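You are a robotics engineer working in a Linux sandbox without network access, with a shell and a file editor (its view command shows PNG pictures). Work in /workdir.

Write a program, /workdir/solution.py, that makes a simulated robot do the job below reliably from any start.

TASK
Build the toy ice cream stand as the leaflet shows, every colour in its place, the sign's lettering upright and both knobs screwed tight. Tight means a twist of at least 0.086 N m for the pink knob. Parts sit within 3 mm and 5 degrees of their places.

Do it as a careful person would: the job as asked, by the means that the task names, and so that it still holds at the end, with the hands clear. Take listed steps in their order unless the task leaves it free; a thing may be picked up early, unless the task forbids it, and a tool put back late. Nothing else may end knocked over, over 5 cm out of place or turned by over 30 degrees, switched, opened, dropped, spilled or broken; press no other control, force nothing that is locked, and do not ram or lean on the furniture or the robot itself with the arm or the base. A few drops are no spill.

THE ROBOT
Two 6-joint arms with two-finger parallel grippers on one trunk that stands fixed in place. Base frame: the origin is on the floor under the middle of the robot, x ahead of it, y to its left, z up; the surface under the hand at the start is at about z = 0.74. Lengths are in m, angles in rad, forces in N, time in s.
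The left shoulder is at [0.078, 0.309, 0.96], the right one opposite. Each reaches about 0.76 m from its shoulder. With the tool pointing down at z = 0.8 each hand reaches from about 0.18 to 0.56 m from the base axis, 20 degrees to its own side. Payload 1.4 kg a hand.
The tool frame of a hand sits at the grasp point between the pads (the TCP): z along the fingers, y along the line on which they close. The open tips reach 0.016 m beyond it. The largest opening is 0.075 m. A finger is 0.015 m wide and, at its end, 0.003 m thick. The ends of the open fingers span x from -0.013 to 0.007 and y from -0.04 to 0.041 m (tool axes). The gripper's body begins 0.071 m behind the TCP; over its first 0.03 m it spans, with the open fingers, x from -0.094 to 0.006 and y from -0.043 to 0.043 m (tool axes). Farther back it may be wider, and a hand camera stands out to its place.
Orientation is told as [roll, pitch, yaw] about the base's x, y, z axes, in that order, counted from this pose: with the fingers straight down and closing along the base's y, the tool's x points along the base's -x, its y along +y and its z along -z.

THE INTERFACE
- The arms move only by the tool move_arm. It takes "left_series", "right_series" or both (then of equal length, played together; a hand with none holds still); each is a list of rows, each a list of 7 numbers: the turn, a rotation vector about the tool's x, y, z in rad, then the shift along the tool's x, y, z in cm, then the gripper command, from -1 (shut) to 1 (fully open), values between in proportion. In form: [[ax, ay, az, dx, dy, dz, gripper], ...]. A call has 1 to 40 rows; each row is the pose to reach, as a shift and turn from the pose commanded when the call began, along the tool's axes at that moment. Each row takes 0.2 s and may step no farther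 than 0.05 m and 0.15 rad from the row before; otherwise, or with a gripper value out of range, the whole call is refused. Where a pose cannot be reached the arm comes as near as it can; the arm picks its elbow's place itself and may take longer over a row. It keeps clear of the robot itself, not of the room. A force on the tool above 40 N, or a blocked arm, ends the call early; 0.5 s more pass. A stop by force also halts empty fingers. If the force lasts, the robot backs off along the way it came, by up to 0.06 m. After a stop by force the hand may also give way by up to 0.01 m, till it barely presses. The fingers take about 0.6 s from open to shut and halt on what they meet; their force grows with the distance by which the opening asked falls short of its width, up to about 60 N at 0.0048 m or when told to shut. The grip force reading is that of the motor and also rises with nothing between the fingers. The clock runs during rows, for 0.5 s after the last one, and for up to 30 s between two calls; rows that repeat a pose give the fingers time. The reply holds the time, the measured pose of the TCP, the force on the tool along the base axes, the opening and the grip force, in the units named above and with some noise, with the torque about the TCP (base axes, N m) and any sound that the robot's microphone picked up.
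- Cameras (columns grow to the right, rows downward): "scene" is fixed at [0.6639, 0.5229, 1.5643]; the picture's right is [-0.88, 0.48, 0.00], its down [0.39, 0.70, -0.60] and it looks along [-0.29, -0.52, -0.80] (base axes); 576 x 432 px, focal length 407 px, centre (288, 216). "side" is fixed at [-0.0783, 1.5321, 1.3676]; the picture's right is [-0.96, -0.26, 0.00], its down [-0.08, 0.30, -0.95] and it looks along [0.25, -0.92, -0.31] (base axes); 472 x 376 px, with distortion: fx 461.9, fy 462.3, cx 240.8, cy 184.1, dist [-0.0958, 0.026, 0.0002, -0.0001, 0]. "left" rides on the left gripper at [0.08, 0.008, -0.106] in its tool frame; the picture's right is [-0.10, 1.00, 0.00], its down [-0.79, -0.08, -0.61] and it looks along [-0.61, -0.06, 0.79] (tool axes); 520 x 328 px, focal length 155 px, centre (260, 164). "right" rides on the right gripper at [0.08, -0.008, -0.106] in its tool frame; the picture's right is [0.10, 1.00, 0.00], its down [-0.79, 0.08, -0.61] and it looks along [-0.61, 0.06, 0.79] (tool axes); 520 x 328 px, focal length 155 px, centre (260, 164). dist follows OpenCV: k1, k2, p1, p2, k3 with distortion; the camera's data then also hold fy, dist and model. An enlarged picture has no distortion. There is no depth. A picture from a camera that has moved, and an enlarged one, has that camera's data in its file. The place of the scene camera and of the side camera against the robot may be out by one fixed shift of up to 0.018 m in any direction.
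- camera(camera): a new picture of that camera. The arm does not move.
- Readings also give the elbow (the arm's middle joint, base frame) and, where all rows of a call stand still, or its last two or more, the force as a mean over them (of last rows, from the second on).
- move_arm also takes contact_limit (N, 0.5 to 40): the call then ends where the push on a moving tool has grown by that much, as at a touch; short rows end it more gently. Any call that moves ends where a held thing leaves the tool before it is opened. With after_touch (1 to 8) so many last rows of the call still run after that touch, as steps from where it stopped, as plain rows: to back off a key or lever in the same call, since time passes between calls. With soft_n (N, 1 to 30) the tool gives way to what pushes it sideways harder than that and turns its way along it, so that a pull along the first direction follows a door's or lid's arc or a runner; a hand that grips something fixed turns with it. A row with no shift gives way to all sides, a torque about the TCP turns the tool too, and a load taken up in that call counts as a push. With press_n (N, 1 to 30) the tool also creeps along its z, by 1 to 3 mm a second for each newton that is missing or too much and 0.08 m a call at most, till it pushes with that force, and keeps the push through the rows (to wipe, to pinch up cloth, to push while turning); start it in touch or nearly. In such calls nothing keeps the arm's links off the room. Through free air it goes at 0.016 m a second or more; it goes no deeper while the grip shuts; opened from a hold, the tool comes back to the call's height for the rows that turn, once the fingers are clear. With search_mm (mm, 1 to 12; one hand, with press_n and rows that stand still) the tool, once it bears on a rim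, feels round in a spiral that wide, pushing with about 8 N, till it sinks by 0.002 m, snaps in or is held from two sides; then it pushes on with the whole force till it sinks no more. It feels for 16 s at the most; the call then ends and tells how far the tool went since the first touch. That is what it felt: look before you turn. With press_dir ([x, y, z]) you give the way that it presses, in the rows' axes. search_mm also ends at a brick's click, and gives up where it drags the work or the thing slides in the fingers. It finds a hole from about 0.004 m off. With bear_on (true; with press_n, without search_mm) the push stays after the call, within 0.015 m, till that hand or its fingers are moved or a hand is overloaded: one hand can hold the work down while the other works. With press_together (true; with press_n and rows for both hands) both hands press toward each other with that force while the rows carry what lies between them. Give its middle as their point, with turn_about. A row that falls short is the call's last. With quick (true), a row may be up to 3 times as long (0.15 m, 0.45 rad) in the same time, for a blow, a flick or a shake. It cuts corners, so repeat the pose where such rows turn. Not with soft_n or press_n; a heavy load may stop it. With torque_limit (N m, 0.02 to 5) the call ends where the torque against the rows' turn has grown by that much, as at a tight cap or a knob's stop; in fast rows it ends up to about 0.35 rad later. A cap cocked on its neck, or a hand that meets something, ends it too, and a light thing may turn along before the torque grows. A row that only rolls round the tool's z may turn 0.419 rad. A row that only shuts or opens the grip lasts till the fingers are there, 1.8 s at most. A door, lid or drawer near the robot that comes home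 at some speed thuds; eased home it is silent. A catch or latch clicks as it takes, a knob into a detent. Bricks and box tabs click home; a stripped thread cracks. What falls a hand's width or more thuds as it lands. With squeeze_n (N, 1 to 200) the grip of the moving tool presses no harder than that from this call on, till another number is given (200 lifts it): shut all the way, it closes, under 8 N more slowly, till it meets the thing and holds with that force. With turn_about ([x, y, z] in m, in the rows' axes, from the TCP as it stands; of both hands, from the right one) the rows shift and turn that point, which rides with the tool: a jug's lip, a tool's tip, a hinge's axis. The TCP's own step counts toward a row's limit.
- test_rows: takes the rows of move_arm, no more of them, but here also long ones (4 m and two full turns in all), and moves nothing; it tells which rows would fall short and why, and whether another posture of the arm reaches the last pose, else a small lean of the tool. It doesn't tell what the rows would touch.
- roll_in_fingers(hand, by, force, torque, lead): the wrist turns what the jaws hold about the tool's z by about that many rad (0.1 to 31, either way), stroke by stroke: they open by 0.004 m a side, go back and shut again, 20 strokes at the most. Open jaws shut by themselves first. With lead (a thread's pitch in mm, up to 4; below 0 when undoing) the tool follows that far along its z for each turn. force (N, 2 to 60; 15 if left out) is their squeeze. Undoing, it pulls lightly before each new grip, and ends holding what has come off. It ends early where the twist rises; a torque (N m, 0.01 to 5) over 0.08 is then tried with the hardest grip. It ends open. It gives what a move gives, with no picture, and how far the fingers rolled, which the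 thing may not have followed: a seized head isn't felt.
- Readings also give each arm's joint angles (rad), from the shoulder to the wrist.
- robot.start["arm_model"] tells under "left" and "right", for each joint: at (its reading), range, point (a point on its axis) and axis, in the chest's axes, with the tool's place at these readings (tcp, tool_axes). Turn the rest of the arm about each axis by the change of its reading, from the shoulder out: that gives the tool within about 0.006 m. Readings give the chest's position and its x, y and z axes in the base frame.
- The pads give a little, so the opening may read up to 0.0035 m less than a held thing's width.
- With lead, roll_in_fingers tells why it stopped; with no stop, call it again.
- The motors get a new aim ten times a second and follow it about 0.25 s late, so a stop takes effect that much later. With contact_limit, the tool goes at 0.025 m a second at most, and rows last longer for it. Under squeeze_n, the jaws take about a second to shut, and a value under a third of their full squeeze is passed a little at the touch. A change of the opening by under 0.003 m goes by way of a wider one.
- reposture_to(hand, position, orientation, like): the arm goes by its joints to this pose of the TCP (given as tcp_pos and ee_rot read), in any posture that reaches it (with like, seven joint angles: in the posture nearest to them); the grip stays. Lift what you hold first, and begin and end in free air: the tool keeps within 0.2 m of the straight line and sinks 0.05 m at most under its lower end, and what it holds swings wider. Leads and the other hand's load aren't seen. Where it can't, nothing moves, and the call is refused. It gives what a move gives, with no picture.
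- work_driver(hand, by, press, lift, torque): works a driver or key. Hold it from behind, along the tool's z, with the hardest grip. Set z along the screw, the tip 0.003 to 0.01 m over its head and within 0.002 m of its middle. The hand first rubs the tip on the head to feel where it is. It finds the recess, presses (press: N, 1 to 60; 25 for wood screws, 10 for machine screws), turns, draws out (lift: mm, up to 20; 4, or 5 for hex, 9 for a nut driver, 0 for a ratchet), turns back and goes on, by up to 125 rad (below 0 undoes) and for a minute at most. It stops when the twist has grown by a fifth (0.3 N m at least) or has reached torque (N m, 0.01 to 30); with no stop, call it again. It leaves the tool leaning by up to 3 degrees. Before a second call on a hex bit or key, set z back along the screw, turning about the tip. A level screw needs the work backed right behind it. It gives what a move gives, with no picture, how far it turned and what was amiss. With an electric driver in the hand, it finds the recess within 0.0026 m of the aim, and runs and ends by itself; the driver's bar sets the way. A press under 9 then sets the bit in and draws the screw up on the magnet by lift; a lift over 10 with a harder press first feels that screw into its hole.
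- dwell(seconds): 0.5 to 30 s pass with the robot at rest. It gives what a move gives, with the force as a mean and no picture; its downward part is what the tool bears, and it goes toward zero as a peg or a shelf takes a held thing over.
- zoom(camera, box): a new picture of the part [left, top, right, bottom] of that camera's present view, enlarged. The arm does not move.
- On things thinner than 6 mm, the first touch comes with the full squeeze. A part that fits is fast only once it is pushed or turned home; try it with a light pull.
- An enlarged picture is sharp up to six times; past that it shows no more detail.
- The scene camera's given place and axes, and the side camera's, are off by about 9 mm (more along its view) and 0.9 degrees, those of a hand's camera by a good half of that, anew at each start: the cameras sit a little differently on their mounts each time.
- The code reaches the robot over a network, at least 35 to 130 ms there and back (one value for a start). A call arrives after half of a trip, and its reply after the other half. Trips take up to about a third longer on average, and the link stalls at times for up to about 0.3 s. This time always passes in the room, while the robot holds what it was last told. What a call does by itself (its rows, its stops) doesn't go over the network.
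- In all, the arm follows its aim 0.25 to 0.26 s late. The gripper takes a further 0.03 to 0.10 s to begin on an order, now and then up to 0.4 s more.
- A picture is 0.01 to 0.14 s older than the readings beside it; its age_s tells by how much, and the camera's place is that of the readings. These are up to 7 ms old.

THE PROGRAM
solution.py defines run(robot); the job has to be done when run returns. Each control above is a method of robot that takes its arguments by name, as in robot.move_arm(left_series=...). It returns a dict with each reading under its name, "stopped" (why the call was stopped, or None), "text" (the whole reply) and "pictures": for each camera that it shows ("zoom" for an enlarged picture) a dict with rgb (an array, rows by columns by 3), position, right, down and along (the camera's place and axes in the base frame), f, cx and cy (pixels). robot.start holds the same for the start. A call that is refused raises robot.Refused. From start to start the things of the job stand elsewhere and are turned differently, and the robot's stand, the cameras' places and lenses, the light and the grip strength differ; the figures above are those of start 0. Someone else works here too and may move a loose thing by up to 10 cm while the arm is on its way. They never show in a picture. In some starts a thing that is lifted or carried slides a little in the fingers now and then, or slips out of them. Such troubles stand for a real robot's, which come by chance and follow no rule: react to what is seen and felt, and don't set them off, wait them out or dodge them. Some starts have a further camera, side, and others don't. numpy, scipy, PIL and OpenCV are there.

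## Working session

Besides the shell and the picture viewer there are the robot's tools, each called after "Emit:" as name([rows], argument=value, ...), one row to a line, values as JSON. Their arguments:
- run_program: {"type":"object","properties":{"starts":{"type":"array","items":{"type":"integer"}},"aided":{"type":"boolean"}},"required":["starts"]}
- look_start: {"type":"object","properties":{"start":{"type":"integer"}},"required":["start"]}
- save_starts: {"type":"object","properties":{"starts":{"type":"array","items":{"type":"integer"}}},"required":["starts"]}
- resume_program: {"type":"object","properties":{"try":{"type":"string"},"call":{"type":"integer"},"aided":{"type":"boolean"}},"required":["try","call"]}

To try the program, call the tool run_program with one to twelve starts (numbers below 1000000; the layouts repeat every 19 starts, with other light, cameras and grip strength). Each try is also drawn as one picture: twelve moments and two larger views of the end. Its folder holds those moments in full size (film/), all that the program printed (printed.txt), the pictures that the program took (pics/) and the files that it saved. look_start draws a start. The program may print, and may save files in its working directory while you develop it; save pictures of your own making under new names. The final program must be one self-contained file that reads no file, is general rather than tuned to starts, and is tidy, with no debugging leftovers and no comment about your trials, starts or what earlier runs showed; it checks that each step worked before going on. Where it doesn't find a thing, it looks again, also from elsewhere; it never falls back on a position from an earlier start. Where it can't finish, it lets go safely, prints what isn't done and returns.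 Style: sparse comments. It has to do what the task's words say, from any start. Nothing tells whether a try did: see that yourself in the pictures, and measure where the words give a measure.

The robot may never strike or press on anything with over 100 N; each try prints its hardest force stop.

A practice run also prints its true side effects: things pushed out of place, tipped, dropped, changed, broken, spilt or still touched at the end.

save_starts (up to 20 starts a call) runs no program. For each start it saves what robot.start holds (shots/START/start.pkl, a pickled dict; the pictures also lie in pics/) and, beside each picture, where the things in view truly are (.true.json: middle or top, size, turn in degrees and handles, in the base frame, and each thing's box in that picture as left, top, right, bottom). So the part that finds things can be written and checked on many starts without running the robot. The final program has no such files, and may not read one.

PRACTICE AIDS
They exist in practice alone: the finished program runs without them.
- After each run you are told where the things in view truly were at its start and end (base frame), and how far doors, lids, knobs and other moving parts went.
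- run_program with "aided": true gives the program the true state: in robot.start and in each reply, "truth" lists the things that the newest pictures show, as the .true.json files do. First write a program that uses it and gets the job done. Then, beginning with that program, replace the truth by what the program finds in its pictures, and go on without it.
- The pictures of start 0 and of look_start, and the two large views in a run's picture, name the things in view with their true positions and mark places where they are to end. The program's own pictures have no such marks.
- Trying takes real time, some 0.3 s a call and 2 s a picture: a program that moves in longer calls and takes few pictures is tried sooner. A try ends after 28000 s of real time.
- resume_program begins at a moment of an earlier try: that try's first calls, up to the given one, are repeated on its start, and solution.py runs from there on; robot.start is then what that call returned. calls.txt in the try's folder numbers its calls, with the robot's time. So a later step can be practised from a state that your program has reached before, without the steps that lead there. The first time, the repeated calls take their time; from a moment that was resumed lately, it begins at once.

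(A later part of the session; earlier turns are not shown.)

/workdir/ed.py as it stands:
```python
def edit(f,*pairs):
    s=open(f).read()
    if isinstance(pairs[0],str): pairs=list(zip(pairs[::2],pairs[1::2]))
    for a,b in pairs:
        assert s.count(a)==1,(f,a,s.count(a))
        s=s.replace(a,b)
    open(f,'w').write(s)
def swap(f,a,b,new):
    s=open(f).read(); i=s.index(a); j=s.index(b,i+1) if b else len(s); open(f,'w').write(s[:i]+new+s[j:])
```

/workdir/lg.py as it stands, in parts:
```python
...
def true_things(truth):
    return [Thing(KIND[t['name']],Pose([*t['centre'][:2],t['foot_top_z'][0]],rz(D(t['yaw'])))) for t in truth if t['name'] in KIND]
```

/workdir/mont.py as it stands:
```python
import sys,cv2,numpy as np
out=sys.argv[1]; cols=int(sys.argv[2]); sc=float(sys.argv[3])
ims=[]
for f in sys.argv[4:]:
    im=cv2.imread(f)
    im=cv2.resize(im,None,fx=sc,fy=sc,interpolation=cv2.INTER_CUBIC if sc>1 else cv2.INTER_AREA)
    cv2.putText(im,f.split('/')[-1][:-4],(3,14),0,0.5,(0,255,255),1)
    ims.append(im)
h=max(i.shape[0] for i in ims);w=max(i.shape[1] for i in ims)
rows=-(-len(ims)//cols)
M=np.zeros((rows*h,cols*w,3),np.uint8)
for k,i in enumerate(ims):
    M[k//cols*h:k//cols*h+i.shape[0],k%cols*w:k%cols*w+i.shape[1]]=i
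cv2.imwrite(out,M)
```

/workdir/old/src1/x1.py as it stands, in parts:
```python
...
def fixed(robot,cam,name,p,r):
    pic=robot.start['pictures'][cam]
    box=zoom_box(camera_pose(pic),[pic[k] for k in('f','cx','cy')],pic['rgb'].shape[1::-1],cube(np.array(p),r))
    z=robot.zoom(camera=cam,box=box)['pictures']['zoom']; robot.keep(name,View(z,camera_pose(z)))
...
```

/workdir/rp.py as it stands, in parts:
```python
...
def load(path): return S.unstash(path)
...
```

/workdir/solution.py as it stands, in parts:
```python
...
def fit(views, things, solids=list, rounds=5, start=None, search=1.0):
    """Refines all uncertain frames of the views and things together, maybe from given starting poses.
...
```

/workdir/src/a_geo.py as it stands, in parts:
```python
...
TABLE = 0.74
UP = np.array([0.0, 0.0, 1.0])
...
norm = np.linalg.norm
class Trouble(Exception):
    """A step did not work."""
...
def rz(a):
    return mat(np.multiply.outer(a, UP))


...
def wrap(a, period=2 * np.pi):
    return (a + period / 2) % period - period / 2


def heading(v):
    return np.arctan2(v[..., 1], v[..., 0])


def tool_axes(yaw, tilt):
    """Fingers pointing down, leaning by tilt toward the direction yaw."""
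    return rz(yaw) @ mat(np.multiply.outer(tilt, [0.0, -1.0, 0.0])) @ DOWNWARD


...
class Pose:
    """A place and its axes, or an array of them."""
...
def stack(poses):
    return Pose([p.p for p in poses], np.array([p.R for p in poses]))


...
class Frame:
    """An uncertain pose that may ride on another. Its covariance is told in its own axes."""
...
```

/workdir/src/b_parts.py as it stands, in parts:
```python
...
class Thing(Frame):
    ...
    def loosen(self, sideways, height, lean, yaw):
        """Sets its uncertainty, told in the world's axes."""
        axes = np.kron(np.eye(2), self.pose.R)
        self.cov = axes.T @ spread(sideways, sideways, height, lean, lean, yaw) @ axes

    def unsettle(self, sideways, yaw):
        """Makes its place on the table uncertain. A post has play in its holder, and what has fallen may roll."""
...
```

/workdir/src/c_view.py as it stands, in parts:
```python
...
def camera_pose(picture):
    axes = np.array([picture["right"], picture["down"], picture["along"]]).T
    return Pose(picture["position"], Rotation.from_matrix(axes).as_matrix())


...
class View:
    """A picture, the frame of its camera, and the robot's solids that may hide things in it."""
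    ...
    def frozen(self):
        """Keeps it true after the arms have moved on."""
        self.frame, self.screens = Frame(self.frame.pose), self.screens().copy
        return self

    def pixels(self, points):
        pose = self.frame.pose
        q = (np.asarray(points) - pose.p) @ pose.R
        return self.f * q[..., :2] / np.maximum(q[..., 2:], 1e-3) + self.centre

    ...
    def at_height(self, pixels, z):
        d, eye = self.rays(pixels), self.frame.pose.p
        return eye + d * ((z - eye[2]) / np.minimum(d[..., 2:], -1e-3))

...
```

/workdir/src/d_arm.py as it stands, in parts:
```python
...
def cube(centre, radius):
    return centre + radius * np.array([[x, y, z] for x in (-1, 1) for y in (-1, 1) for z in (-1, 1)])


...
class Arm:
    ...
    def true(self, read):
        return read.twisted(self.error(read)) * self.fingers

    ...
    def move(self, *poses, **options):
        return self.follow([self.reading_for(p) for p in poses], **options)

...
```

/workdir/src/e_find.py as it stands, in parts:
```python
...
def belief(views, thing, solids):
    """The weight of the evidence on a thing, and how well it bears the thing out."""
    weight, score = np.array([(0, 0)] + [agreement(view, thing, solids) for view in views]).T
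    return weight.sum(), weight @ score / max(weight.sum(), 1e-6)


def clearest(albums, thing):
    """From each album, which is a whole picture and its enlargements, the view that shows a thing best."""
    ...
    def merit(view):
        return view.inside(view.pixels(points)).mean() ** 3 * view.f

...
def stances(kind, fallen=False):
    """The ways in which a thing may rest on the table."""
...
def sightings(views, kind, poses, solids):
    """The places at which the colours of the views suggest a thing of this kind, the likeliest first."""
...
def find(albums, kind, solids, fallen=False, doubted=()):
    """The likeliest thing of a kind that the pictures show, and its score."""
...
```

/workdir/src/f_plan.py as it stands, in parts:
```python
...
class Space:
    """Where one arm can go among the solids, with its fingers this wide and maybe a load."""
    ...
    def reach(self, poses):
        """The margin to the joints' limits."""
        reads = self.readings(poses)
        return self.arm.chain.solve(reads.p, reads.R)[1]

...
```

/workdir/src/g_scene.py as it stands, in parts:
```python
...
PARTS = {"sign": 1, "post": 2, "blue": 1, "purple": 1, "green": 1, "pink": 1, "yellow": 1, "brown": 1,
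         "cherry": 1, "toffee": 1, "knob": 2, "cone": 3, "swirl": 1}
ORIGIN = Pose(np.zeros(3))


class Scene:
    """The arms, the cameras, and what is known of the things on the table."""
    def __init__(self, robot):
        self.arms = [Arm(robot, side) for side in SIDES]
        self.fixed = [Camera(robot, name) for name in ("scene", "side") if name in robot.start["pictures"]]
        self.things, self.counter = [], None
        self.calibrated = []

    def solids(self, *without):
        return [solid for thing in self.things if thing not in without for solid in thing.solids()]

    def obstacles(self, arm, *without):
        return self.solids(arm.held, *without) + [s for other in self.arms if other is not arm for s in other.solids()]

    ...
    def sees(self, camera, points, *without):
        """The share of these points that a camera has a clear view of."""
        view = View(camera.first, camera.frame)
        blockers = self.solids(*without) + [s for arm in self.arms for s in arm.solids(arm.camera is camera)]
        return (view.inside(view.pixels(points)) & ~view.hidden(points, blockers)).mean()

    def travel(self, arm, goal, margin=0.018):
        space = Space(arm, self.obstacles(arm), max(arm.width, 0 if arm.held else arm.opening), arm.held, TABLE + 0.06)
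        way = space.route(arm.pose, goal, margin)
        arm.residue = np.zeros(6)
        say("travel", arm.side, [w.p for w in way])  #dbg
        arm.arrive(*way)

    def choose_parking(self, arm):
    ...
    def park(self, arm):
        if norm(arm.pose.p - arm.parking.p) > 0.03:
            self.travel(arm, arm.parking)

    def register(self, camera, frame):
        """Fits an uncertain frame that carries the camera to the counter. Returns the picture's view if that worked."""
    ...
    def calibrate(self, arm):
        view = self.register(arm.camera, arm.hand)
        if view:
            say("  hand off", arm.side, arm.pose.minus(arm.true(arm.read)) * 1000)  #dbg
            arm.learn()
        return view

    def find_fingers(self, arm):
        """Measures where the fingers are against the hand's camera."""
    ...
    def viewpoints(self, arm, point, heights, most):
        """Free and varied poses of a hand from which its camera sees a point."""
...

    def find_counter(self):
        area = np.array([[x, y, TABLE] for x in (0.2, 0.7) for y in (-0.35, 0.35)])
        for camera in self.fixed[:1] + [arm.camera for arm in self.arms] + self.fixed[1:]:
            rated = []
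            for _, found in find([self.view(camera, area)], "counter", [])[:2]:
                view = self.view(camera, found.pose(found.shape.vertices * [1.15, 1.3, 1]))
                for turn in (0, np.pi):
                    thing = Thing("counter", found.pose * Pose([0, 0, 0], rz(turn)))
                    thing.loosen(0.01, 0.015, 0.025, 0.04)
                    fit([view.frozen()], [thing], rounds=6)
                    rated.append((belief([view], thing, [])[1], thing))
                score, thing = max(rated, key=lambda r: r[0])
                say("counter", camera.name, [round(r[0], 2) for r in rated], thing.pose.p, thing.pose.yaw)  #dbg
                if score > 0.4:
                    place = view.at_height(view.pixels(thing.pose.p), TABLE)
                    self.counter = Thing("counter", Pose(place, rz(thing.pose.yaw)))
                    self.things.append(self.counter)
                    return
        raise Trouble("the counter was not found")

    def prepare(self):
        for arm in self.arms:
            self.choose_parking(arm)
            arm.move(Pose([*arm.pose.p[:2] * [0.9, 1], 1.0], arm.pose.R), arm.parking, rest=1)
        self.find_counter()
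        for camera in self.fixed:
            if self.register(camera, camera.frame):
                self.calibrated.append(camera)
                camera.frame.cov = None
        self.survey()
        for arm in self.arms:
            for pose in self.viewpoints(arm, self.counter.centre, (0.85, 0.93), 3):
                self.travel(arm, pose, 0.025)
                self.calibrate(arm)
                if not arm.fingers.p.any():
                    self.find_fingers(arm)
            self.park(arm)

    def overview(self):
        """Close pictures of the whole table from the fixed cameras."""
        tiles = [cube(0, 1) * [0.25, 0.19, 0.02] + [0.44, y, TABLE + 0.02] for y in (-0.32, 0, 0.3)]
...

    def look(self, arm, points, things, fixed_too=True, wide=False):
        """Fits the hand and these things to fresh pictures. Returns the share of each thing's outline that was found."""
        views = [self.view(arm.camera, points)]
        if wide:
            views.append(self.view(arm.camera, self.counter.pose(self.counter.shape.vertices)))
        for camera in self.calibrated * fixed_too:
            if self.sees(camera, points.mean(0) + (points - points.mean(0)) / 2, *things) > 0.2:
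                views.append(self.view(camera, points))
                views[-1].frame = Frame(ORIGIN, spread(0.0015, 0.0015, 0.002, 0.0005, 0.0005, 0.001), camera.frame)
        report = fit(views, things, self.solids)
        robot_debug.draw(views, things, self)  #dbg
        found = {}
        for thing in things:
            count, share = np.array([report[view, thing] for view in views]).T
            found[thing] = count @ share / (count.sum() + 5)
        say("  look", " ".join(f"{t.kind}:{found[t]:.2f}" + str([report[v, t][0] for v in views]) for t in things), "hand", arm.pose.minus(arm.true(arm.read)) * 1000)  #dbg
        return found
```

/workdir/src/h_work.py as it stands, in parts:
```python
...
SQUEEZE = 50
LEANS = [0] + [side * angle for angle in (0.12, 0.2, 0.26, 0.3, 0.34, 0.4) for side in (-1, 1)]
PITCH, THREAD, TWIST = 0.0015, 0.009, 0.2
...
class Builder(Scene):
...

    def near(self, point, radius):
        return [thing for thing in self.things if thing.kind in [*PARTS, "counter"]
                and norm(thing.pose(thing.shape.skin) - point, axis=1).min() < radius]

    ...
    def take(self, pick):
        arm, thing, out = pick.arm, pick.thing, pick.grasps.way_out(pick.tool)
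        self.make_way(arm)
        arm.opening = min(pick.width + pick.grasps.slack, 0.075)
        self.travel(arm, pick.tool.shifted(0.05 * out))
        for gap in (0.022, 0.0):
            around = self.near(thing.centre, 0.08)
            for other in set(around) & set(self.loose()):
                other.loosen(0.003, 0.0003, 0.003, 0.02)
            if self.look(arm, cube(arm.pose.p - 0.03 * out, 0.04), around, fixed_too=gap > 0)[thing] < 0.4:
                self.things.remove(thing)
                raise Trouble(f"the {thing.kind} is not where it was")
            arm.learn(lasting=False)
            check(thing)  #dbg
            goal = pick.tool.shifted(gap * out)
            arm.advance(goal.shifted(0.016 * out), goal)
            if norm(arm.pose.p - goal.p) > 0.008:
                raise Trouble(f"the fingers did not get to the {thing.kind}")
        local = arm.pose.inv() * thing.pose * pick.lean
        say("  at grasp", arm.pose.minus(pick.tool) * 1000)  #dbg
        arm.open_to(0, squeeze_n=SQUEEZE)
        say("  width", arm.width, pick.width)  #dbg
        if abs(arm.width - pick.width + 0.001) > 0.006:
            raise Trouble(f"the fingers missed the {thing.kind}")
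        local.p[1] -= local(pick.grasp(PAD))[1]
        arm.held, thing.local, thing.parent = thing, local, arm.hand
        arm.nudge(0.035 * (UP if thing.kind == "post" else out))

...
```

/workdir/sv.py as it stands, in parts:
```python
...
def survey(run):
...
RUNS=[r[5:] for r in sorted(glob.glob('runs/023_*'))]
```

```bash
cd /workdir && export OMP_NUM_THREADS=1 OPENBLAS_NUM_THREADS=1 && python3 - <<'E'
from ed import *
f='src/g_scene.py'
edit(f,'''ORIGIN = Pose(np.zeros(3))
''','''ORIGIN = Pose(np.zeros(3))
CELLS = [cube(0, 1) * [0.12, 0.125, 0.03] + [x, y, TABLE + 0.025] for x in (0.26, 0.45, 0.64) for y in np.arange(-0.42, 0.4, 0.2)]
LOOKOUTS = np.array([(0.27, 0.3, -0.3, 0.1), (0.33, 0.13, -0.2, 0.15), (0.45, 0.3, 0.0, 0.25)])
''','''        self.things, self.counter = [], None
        self.calibrated = []
''','''        self.things, self.doubted, self.calibrated, self.counter = [], [], [], None
        self.chance = np.random.default_rng(0)
''')
swap(f,'    def find_counter','    def look(self, arm, points','''    def find_counter(self):
        for camera in self.fixed[:1] + [arm.camera for arm in self.arms] + self.fixed[1:]:
            rated = []
            for found in islice(sightings([self.view(camera, CELLS[0], 1)], "counter", stances("counter"), []), 3):
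                view = self.view(camera, found.pose(found.shape.vertices * [1.25, 1.5, 1])).frozen()
                for turn in (0, np.pi):
                    thing = Thing("counter", found.pose * Pose([0, 0, 0], rz(turn)))
                    thing.loosen(0.012, 0.015, 0.025, 0.06)
                    fit([view], [thing], rounds=6)
                    place = Pose(view.at_height(view.pixels(thing.pose.p), TABLE), rz(thing.pose.yaw))
                    rated.append((belief([view], thing, [])[1], place))
                score, place = max(rated, key=lambda r: r[0])
                say("counter", camera.name, [round(r[0], 2) for r in rated], place.p, place.yaw)  #dbg
                if score > 0.4:
                    self.counter = Thing("counter", place)
                    self.things.append(self.counter)
                    return
        raise Trouble("the counter was not found")

    def prepare(self):
        """Finds the counter, calibrates the cameras and arms on it, and finds the parts."""
        for arm in self.arms:
            self.choose_parking(arm)
            arm.move(Pose([*arm.pose.p[:2] * [0.9, 1], 1.0], arm.pose.R), arm.parking, rest=1)
        self.find_counter()
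        for camera in self.fixed:
            if self.register(camera, camera.frame):
                self.calibrated.append(camera)
                camera.frame.cov = None
        albums = self.overview() + self.look_round(0)
        score, leaflet = find(albums, "leaflet", [])
        self.things += [leaflet] * (score > 0.25)
        self.recognise(albums, 0.3)
        self.recognise(albums, 0.2)
        for arm in self.arms:
            for pose in self.viewpoints(arm, self.counter.centre, (0.85, 0.93), 3):
                self.travel(arm, pose, 0.025)
                self.calibrate(arm)
                if not arm.fingers.p.any():
                    self.find_fingers(arm)
            self.park(arm)

    def album(self, camera, reach):
        """A whole picture, and enlargements of the table as far as it shows within reach."""
        views = [self.view(camera, CELLS[0], 1)]
        for cell in CELLS:
            middle = cell.mean(0)
            if norm((middle - camera.frame.pose.p)[:2]) < reach and self.sees(camera, (cell + middle) / 2, *self.things) > 0.3:
                views.append(self.view(camera, cell))
        return [view.frozen() for view in views]

    def overview(self):
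        return [self.album(camera, np.inf) for camera in self.calibrated]

    def look_round(self, stray):
        """Albums from high above the table, from places that may stray so far from the usual ones."""
        albums = []
        for arm in self.arms:
            side = -arm.chain.sign
            for x, y, yaw, tilt in LOOKOUTS + stray * self.chance.uniform(-1, 1, (3, 4)) * [0.5, 1, 3, 1]:
                pose = Pose([x, y * side, 1.03], tool_axes(yaw * side, tilt))
                if Space(arm, self.obstacles(arm), 0.075).merit(stack([pose]), [0 * UP], 0.011)[0] > -np.inf:
                    self.travel(arm, pose)
                    if self.calibrate(arm):
                        albums.append(self.album(arm.camera, 0.36))
            self.park(arm)
        return albums

    def lacking(self):
        return [kind for kind, count in PARTS.items() for _ in range(count - sum(t.kind == kind for t in self.things))]

    def recognise(self, albums, least, fallen=False):
        """Adds the lacking parts that the albums show well enough."""
        for kind in self.lacking():
            score, thing = find(albums, kind, self.solids(), fallen, self.doubted)
            say("find", kind, "fallen" * fallen, "%.2f" % score, thing and thing.pose.p, thing and "lean %.2f" % thing.pose.lean)  #dbg
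            if score > least:
                self.things.append(thing)
                self.add_holder()

    def add_holder(self):
        """Two posts that stand side by side stand in their holder."""
        feet = [thing.pose.p for thing in self.things if thing.kind == "post"]
        if self.things[-1].kind == "post" and len(feet) == 2 and abs(norm(feet[0] - feet[1]) - 0.056) < 0.012:
            self.things = [thing for thing in self.things if thing.kind != "holder"]
            self.things.append(Thing("holder", Pose([*np.mean(feet, 0)[:2], TABLE], rz(heading(feet[1] - feet[0])))))

    def forget(self, thing):
        self.things.remove(thing)
        self.doubted.append(thing)

    def follow_counter(self, albums):
        counter, views = self.counter, clearest(albums, self.counter)
        counter.loosen(0.003, 1e-5, 1e-5, 0.015)
        fit(views, [counter], self.solids)
        counter.cov, (weight, score) = None, belief(views, counter, self.solids())
        say("counter %.2f %.2f" % (weight, score), counter.pose.p, counter.pose.yaw)  #dbg
        if score < 0.3:
            better, found = find(albums, "counter", [])
            if better > score + 0.1:
                counter.local = Pose([*found.pose.p[:2], TABLE], rz(found.pose.yaw))

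    def unseen(self, albums, least):
        """The parts that the albums should show, but don't."""
        rated = [(thing, *belief(clearest(albums, thing), thing, self.solids())) for thing in self.things if thing.kind in PARTS]
        say("beliefs", " ".join("%s:%.1f/%.0f" % (t.kind[:3], w, 100 * s) for t, w, s in rated))  #dbg
        return [thing for thing, weight, score in rated if weight > 0.5 and score < least]

    def review(self):
        """Checks all that is known against fresh pictures, and looks for what is lacking."""
        albums = self.overview()
        self.follow_counter(albums)
        self.recognise(albums, 0.42)
        if self.lacking() or self.unseen(albums, 0.15) or not albums:
            albums += self.look_round(0.05)
            for thing in self.unseen(albums, 0.15):
                self.forget(thing)
            self.recognise(albums, 0.35)
            self.recognise(albums, 0.3, fallen=True)
            self.recognise(albums, 0.2)

''')
f='src/h_work.py'
edit(f,'LEANS = [0] + [side * angle for angle in (0.12, 0.2, 0.26, 0.3, 0.34, 0.4) for side in (-1, 1)]','LEANS = (0, 0.15, -0.15, 0.27, -0.27)',
'other.loosen(0.003, 0.0003, 0.003, 0.02)','other.unsettle(0.003, 0.02)',
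'''                self.things.remove(thing)
                raise Trouble(f"the {thing.kind} is not where''','''                self.forget(thing)
                raise Trouble(f"the {thing.kind} is not where''',
'''            self.things.remove(thing)
            raise Trouble(f"the {thing.kind} did not stay''','''            self.forget(thing)
            raise Trouble(f"the {thing.kind} did not stay''',
'''    def near(self''','''    def forget(self, thing):
        super().forget(thing)
        for seat in self.seats:
            if seat.thing is thing:
                seat.thing, seat.done = None, False

    def near(self''')
E
cat > e21.py <<'E'
from lg import *
def say(*a): print('   ',*a)
def scene(n):
    st=pickle.load(open(f'shots/{n}/start.pkl','rb')); seen={}
    for cam in('scene','side','left','right'):
        try:
            for t in json.load(open(f'shots/{n}/pics/000_{cam}.true.json'))['things']: seen[(t['name'],*t['centre'])]=t
        except FileNotFoundError: pass
    T=true_things(list(seen.values()))
    class R: start=st
    b=Builder(R); b.things=T; b.counter=[t for t in T if t.kind=='counter'][0]
    p,q=[t for t in T if t.kind=='post']; T.append(Thing('holder', Pose([*(p.pose.p + q.pose.p)[:2] / 2, TABLE], rz(heading(p.pose.p - q.pose.p)))))
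    return b,st,seen
if __name__=='__main__':
  for n in range(19):
    b,st,seen=scene(n); s=[t for t in b.things if t.kind=='sign'][0]; C=b.counter
    v=View(st['pictures']['scene'],Frame(camera_pose(st['pictures']['scene']))); t0=time.time()
    c=list(islice(sightings([v],'counter',stances('counter'),[]),3))
    print(n,'sign',s.pose.p[:2].round(3),'yaw %.0f'%np.degrees(s.pose.yaw),'tilt',[t['tilt'] for t in seen.values() if 'sign' in t['name']],'counter',C.pose.p[:2].round(2),'%.0f'%np.degrees(C.pose.yaw),[('%.0f'%(1000*norm(x.pose.p-C.pose.p)),'%.0f'%np.degrees(wrap(x.pose.yaw-C.pose.yaw,np.pi))) for x in c],'%.0fs'%(time.time()-t0))
E
python3 e21.py
```

```text
0 sign [0.197 0.015] yaw -96 tilt [0] counter [0.35 0.01] -86 [('11', '1'), ('14', '-5'), ('6', '3')] 11s
1 sign [ 0.3   -0.077] yaw -85 tilt [0] counter [ 0.45 -0.05] -91 [('10', '0'), ('322', '0'), ('339', '0')] 13s
2 sign [ 0.251 -0.107] yaw -97 tilt [0] counter [ 0.4  -0.06] -87 [('1', '2'), ('13', '-4'), ('5', '4')] 9s
3 sign [ 0.274 -0.077] yaw -90 tilt [0] counter [ 0.41 -0.06] -86 [('16', '1'), ('229', '26'), ('7', '-10')] 8s
4 sign [ 0.288 -0.097] yaw -90 tilt [0] counter [0.48 0.02] -6 [('240', '78'), ('241', '72'), ('223', '63')] 8s
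5 sign [ 0.348 -0.064] yaw -88 tilt [0] counter [ 0.47 -0.08] -90 [('6', '-1'), ('6', '2'), ('68', '-1')] 5s
6 sign [ 0.285 -0.03 ] yaw -90 tilt [0] counter [ 0.39 -0.01] 91 [('19', '1'), ('27', '6'), ('21', '-5')] 7s
7 sign [ 0.255 -0.101] yaw -92 tilt [0] counter [ 0.41 -0.08] -95 [('6', '-1'), ('11', '4'), ('33', '-1')] 12s
8 sign [ 0.327 -0.033] yaw -90 tilt [0] counter [ 0.44 -0.04] -88 [('6', '-3'), ('5', '-0'), ('211', '-8')] 14s
9 sign [ 0.285 -0.03 ] yaw -90 tilt [0] counter [ 0.42 -0.05] -87 [('21', '2'), ('320', '13'), ('325', '19')] 12s
10 sign [0.25  0.054] yaw -90 tilt [0] counter [0.47 0.06] 6 [('5', '-0'), ('20', '-0'), ('132', '-68')] 9s
11 sign [ 0.254 -0.1  ] yaw -100 tilt [0] counter [ 0.49 -0.02] 56 [('10', '1'), ('18', '-4'), ('290', '36')] 11s
12 sign [ 0.357 -0.108] yaw -89 tilt [0] counter [ 0.46 -0.12] -89 [('16', '-2'), ('34', '1'), ('69', '-2')] 6s
13 sign [0.198 0.052] yaw -93 tilt [0] counter [0.44 0.  ] 10 [('11', '1'), ('11', '-1'), ('305', '-87')] 10s
14 sign [ 0.335 -0.03 ] yaw -90 tilt [0] counter [ 0.47 -0.03] -104 [('14', '2'), ('19', '4'), ('16', '4')] 9s
15 sign [ 0.256 -0.092] yaw -90 tilt [0] counter [ 0.4 -0.1] -98 [('552', '7'), ('394', '10'), ('512', '7')] 11s
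16 sign [0.347 0.014] yaw -96 tilt [0] counter [0.46 0.01] -90 [('32', '-1'), ('30', '2'), ('45', '2')] 16s
17 sign [ 0.194 -0.093] yaw -92 tilt [0] counter [ 0.36 -0.1 ] -99 [('13', '-3'), ('23', '-9'), ('9', '3')] 7s
18 sign [ 0.221 -0.072] yaw -85 tilt [0] counter [ 0.35 -0.11] -88 [('12', '3'), ('8', '-0'), ('21', '-8')] 10s
```

```bash
cd /workdir && export OMP_NUM_THREADS=1 OPENBLAS_NUM_THREADS=1 && cat > e22.py <<'E'
from sv import *
from multiprocessing import Pool
def one(r):
    vs,T,C=survey(r); o=r[9:]; C=[t for t in T if t.kind=='counter'][0]
    for v in [v for v in vs if v.name=='full' and v.cam in('scene','side')]:
        c=list(islice(sightings([v],'counter',stances('counter'),[]),3))
        o+=' %s %s'%(v.cam,[('%.0f'%(1000*norm(x.pose.p-C.pose.p)),'%.0f'%np.degrees(wrap(x.pose.yaw-C.pose.yaw,np.pi))) for x in c])
    return o
if __name__=='__main__':
    cv2.setNumThreads(1)
    for o in Pool(2).imap(one,RUNS): print(o)
E
python3 e22.py; python3 e15.py 0 13 17 18 | sed 's/con.*tof//'
```

```text
20 scene [('5', '-1'), ('19', '-7'), ('64', '-1')] side [('170', '-62'), ('238', '85'), ('232', '87')]
21 scene [('4', '2'), ('10', '-4'), ('61', '-27')] side [('4', '2'), ('306', '-4'), ('287', '-15')]
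22 scene [('3', '-4'), ('13', '7'), ('5', '7')] side [('4', '2'), ('3', '13'), ('43', '7')]
23 scene [('3', '-1'), ('61', '-44'), ('11', '10')] side [('7', '4'), ('18', '-6'), ('62', '7')]
24 scene [('1', '-0'), ('29', '-0'), ('1', '2')] side [('481', '86'), ('494', '-90'), ('470', '-90')]
27 scene [('3', '3'), ('72', '-3'), ('233', '-1')] side [('90', '-46'), ('94', '-49'), ('145', '-46')]
28 scene [('284', '37'), ('239', '-52'), ('153', '-0')] side [('6', '3'), ('136', '-14'), ('12', '-3')]
29 scene [('1', '0'), ('12', '6'), ('314', '80')] side [('477', '-8'), ('65', '-10'), ('390', '78')]
30 scene [('3', '1'), ('12', '-5'), ('64', '1')] side [('3', '1'), ('6', '4'), ('32', '1')]
32 scene [('5', '2'), ('369', '82'), ('355', '86')] side [('13', '19'), ('185', '86'), ('184', '68')]
33 scene [('5', '2'), ('73', '2'), ('10', '8')] side [('3', '2'), ('16', '2'), ('11', '-9')]
34 scene [('4', '2'), ('8', '-2'), ('51', '-4')] side [('406', '-70'), ('270', '-21'), ('322', '4')]
0:  :r20(4.7) pos:r35(4.3) pos:r30(4.4) sig:l20L0.27(1.3) knob:l20/150 knob:r20/150 54s
13:  :r30(4.3) pos:r30(4.4) pos:l40(4.2) sig:l20L0.27(0.2) knob:l20/150 knob:l45/97 53s
17:  :r20(4.7) pos:r20(4.0) pos:r30(4.4) sig:NONE knob:l30/127 knob:r20/150 53s
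18:  :r20(4.7) pos:r30(4.0) pos:r30(4.4) sig:r35L0.15(2.9) knob:l20/135 knob:r20/150 46s
```

```bash
cd /workdir && python3 mont.py v/a.png 2 1.3 shots/0/pics/000_scene.png shots/13/pics/000_scene.png shots/17/pics/000_scene.png shots/18/pics/000_scene.png
```

```text
(no output)
```

View /workdir/v/a.png

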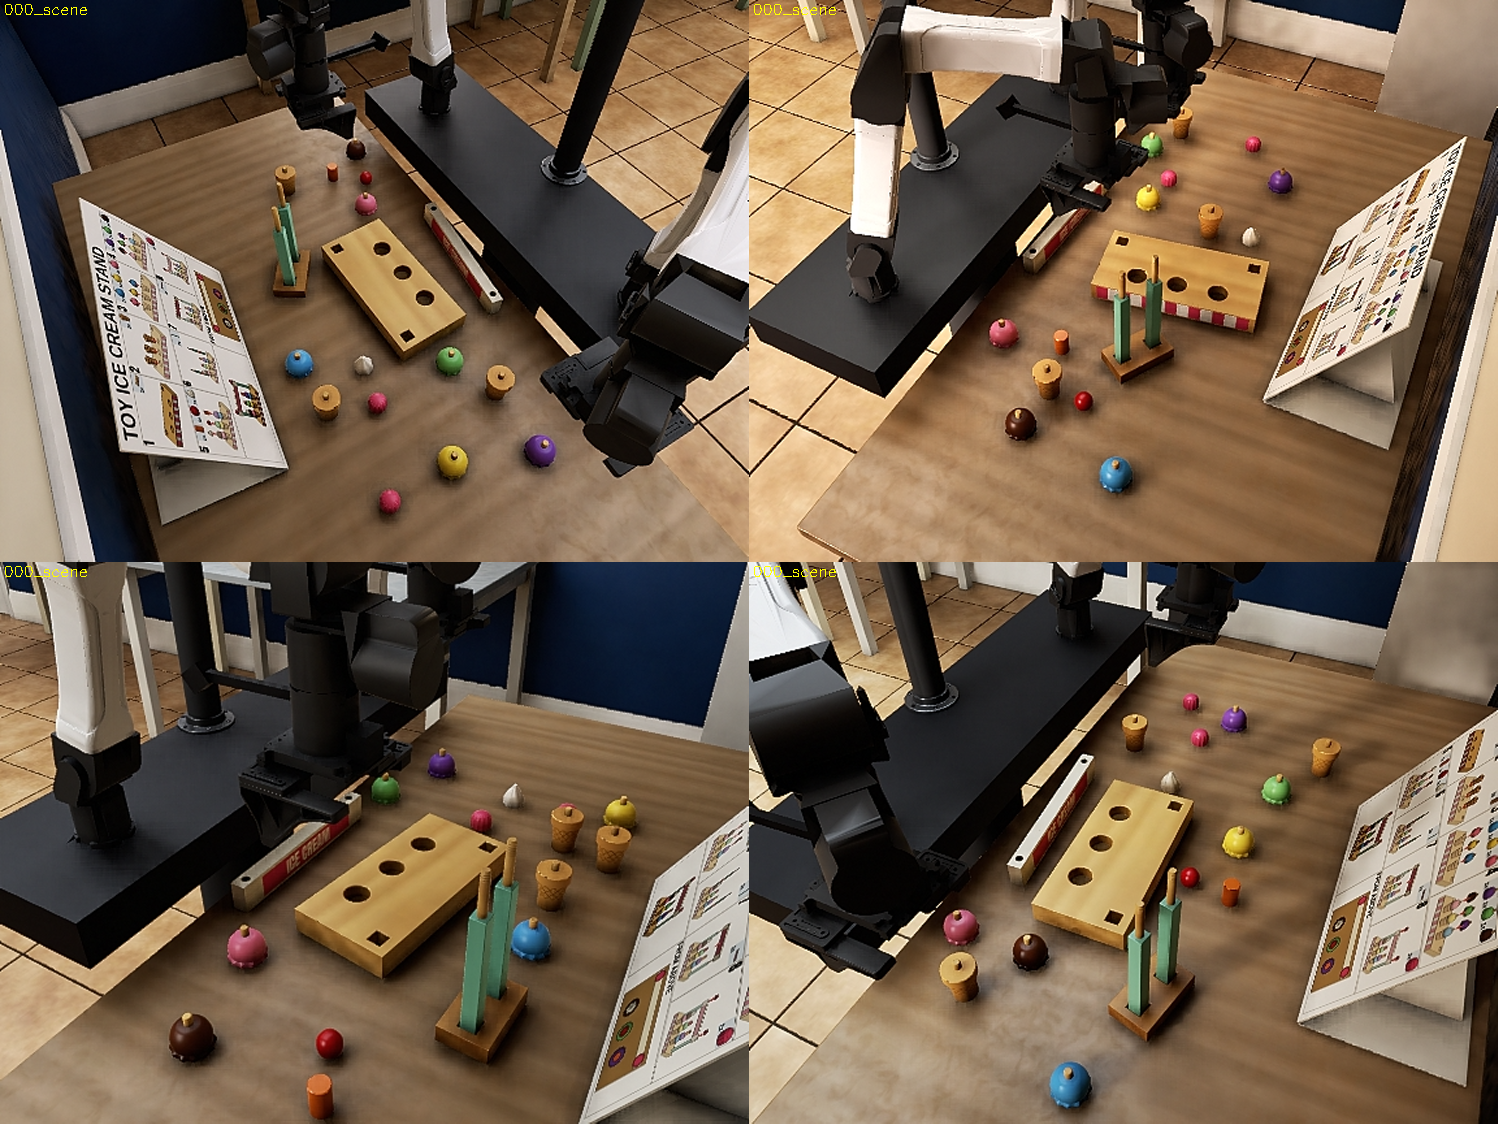

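```bash
cd /workdir && cat runs/021_start6/dbg.txt runs/021_start7/dbg.txt runs/021_start0/dbg.txt runs/021_start12/dbg.txt | grep ' look ' | python3 -c "
import sys,re,collections,numpy as np
d=collections.defaultdict(list)
for l in sys.stdin:
    for k,f,c in re.findall(r'(\w+):(\d\.\d\d)\[([^\]]*)\]',l):
        n=sum(map(int,re.findall(r'\d+',c.replace('np.int64',''))))
        if n>40: d[k].append(float(f))
for k,v in d.items(): print(k,len(v),np.percentile(v,[0,2,10,50]).round(2))
"; grep -n -A32 'choose cone' runs/021_start7/dbg.txt | head -40 | cut -c1-220
```

```text
counter 147 [0.41 0.71 0.79 0.88]
cone 158 [0.06 0.56 0.63 0.78]
knob 57 [0.79 0.82 0.84 0.92]
pink 74 [0.84 0.87 0.89 0.94]
sign 56 [0.61 0.63 0.65 0.72]
yellow 69 [0.76 0.77 0.84 0.93]
blue 59 [0.86 0.87 0.89 0.94]
brown 58 [0.85 0.85 0.89 0.93]
green 60 [0.79 0.82 0.9  0.95]
purple 51 [0.73 0.74 0.86 0.94]
swirl 34 [0.71 0.74 0.8  0.92]
cherry 28 [0.64 0.67 0.73 0.9 ]
toffee 29 [0.14 0.52 0.84 0.9 ]
post 57 [0.14 0.6  0.81 0.92]
42:[58 69] choose cone right 4.8 tilt 20 grip [ 0.  0. 50.] lean 0.00  [ 0.4 -0.   0.8]
43-[58 69] travel right [array([ 0.295, -0.332,  0.993]), array([ 0.318, -0.087,  0.94 ]), array([0.29 , 0.127, 0.845])]
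44-[62 84]   look cone:0.06[98, 107, 109] hand [ 0.2 -3.5 -3.1 -4.8 -1.3 -2. ]
45-[62 84] TROUBLE the cone is not where it was
46-[62 84] travel right [array([ 0.335, -0.102,  0.916]), array([ 0.24, -0.42,  1.  ])]
47-[70 90] refound cone [0.326 0.198 0.773]
48:[70 90] choose cone left 4.8 tilt 20 grip [ 0.  0. 50.] lean 0.00  [ 0.4 -0.   0.8]
49-[70 90] travel left [array([0.334, 0.192, 0.845])]
50-[74 104]   look green:0.93[66, 0, 100] purple:0.89[15, 104, 9] cone:0.83[88, 119, 123] hand [-1.2  0.4  2.4  0.6  0.6  2.1]
51-[74 104]     truth-est cone [0.9547 0.0801 0.1156] tilt 0 est 0.1  age 0
52-[76 107]   look green:0.87[71] purple:0.86[45] cone:0.75[99] hand [ 0.1  0.3 -0.  -1.3  0.1  0.7]
53-[76 107]     truth-est cone [0.965  0.3681 0.1555] tilt 0 est 0.1  age 0
54-[77 109]   at grasp [ 1.7 -1.  -0.5  1.1 -0.8 -1.2]
55-[78 111]   width 0.0423 0.044
56-[79 112] travel left [array([0.38 , 0.051, 0.873]), array([ 0.398, -0.021,  0.855])]
57-[83 115]   look cone:0.83[86, 59, 91] counter:0.96[160, 293, 292] hand [-1.3 -1.   1.9  5.6 -3.5 -1.3]
58-[83 115]     truth-est cone [0.1007 0.6077 0.3949] tilt 1 est 0.7  age 0
59-[86 118]   look cone:0.76[100, 89] counter:0.91[134, 251] hand [-0.4  0.3 -0.5  2.7 -2.  -0.2]
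60-[86 118]     truth-est cone [-0.2146 -0.0636 -0.3494] tilt 0 est 0.3  age 0
61-[86 118]   aim [-0.6 -0.1 27.8  1.8  4.1 -2.3]
62-[87 121]   down [ 1.8 -1.7  5.   4.8  2.8 -0.8] [-0.7  0.1  0.3]
63-[87 121]     truth-est cone [-0.6  1.6 -0.5] tilt 0 est 0.3  age 0
64-[88 122]   home [ 1.3 -1.8  0.3  3.3  4.2 -1.6] [-0.5 -0.2  3.2]
65-[93 125]   look cone:0.81[78, 32, 88] counter:0.89[107, 196, 217] hand [ 0.595   0.0078  0.1296  0.2789  0.249  -0.911 ]
66-[93 125]   confirm [ 0.  -0.1  0.1  4.1 -1.5  3.3]
67-[93 125]     truth-est cone [ 0.3322  0.0203 -0.5505] tilt 0 est 0.2  age 0
68-[93 125] STASH m02 call 93
69:[93 125] choose cone left 4.8 tilt 20 grip [ 0.  0. 50.] lean 0.00  [ 0.4 -0.1  0.8]
70-[93 125] travel left [array([0.318, 0.119, 0.898]), array([0.26 , 0.261, 0.845])]
71-[97 143]   look cone:0.77[92, 116, 116] purple:0.90[66, 0, 0] hand [-0.5485  0.0682  1.0093  0.3539  0.0417  0.0985]
72-[97 143]     truth-est cone [1.2 0.2 0. ] tilt 0 est 0.1  age 0
73-[99 145]   look cone:0.61[100] purple:0.92[72] hand [ 0.0029  0.4824  0.0209  0.12   -0.5317  0.5234]
74-[99 145]     truth-est cone [1.1063 0.7239 0.108 ] tilt 0 est 0.1  age 0
75-[100 147]   at grasp [-0.9  0.1  0.2  1.4 -1.5  5.5]
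76-[101 149]   width 0.0424 0.044
77-[102 150] travel left [array([0.283, 0.045, 0.888]), array([ 0.341, -0.032,  0.881]), array([ 0.383, -0.09 ,  0.856])]
78-[107 157]   look cone:0.73[84, 54, 60, 96] counter:0.87[160, 265, 181, 203] cone:0.69[97, 85, 65, 88] hand [-0.4 -0.3 -0.4  4.8 -0.9  2.1]
79-[107 157]     truth-est cone [ 0.3064  0.2394 -0.5142] tilt 0 est 0.4  age 0
80-[111 161]   look cone:0.71[96, 56, 75] counter:0.86[149, 170, 194] cone:0.76[96, 60, 76] hand [-0.3 -0.1 -0.1 -0.3 -1.2 -1.4]
81-[111 161]     truth-est cone [0.2561 0.1791 0.0074] tilt 0 est 0.1  age 0
```

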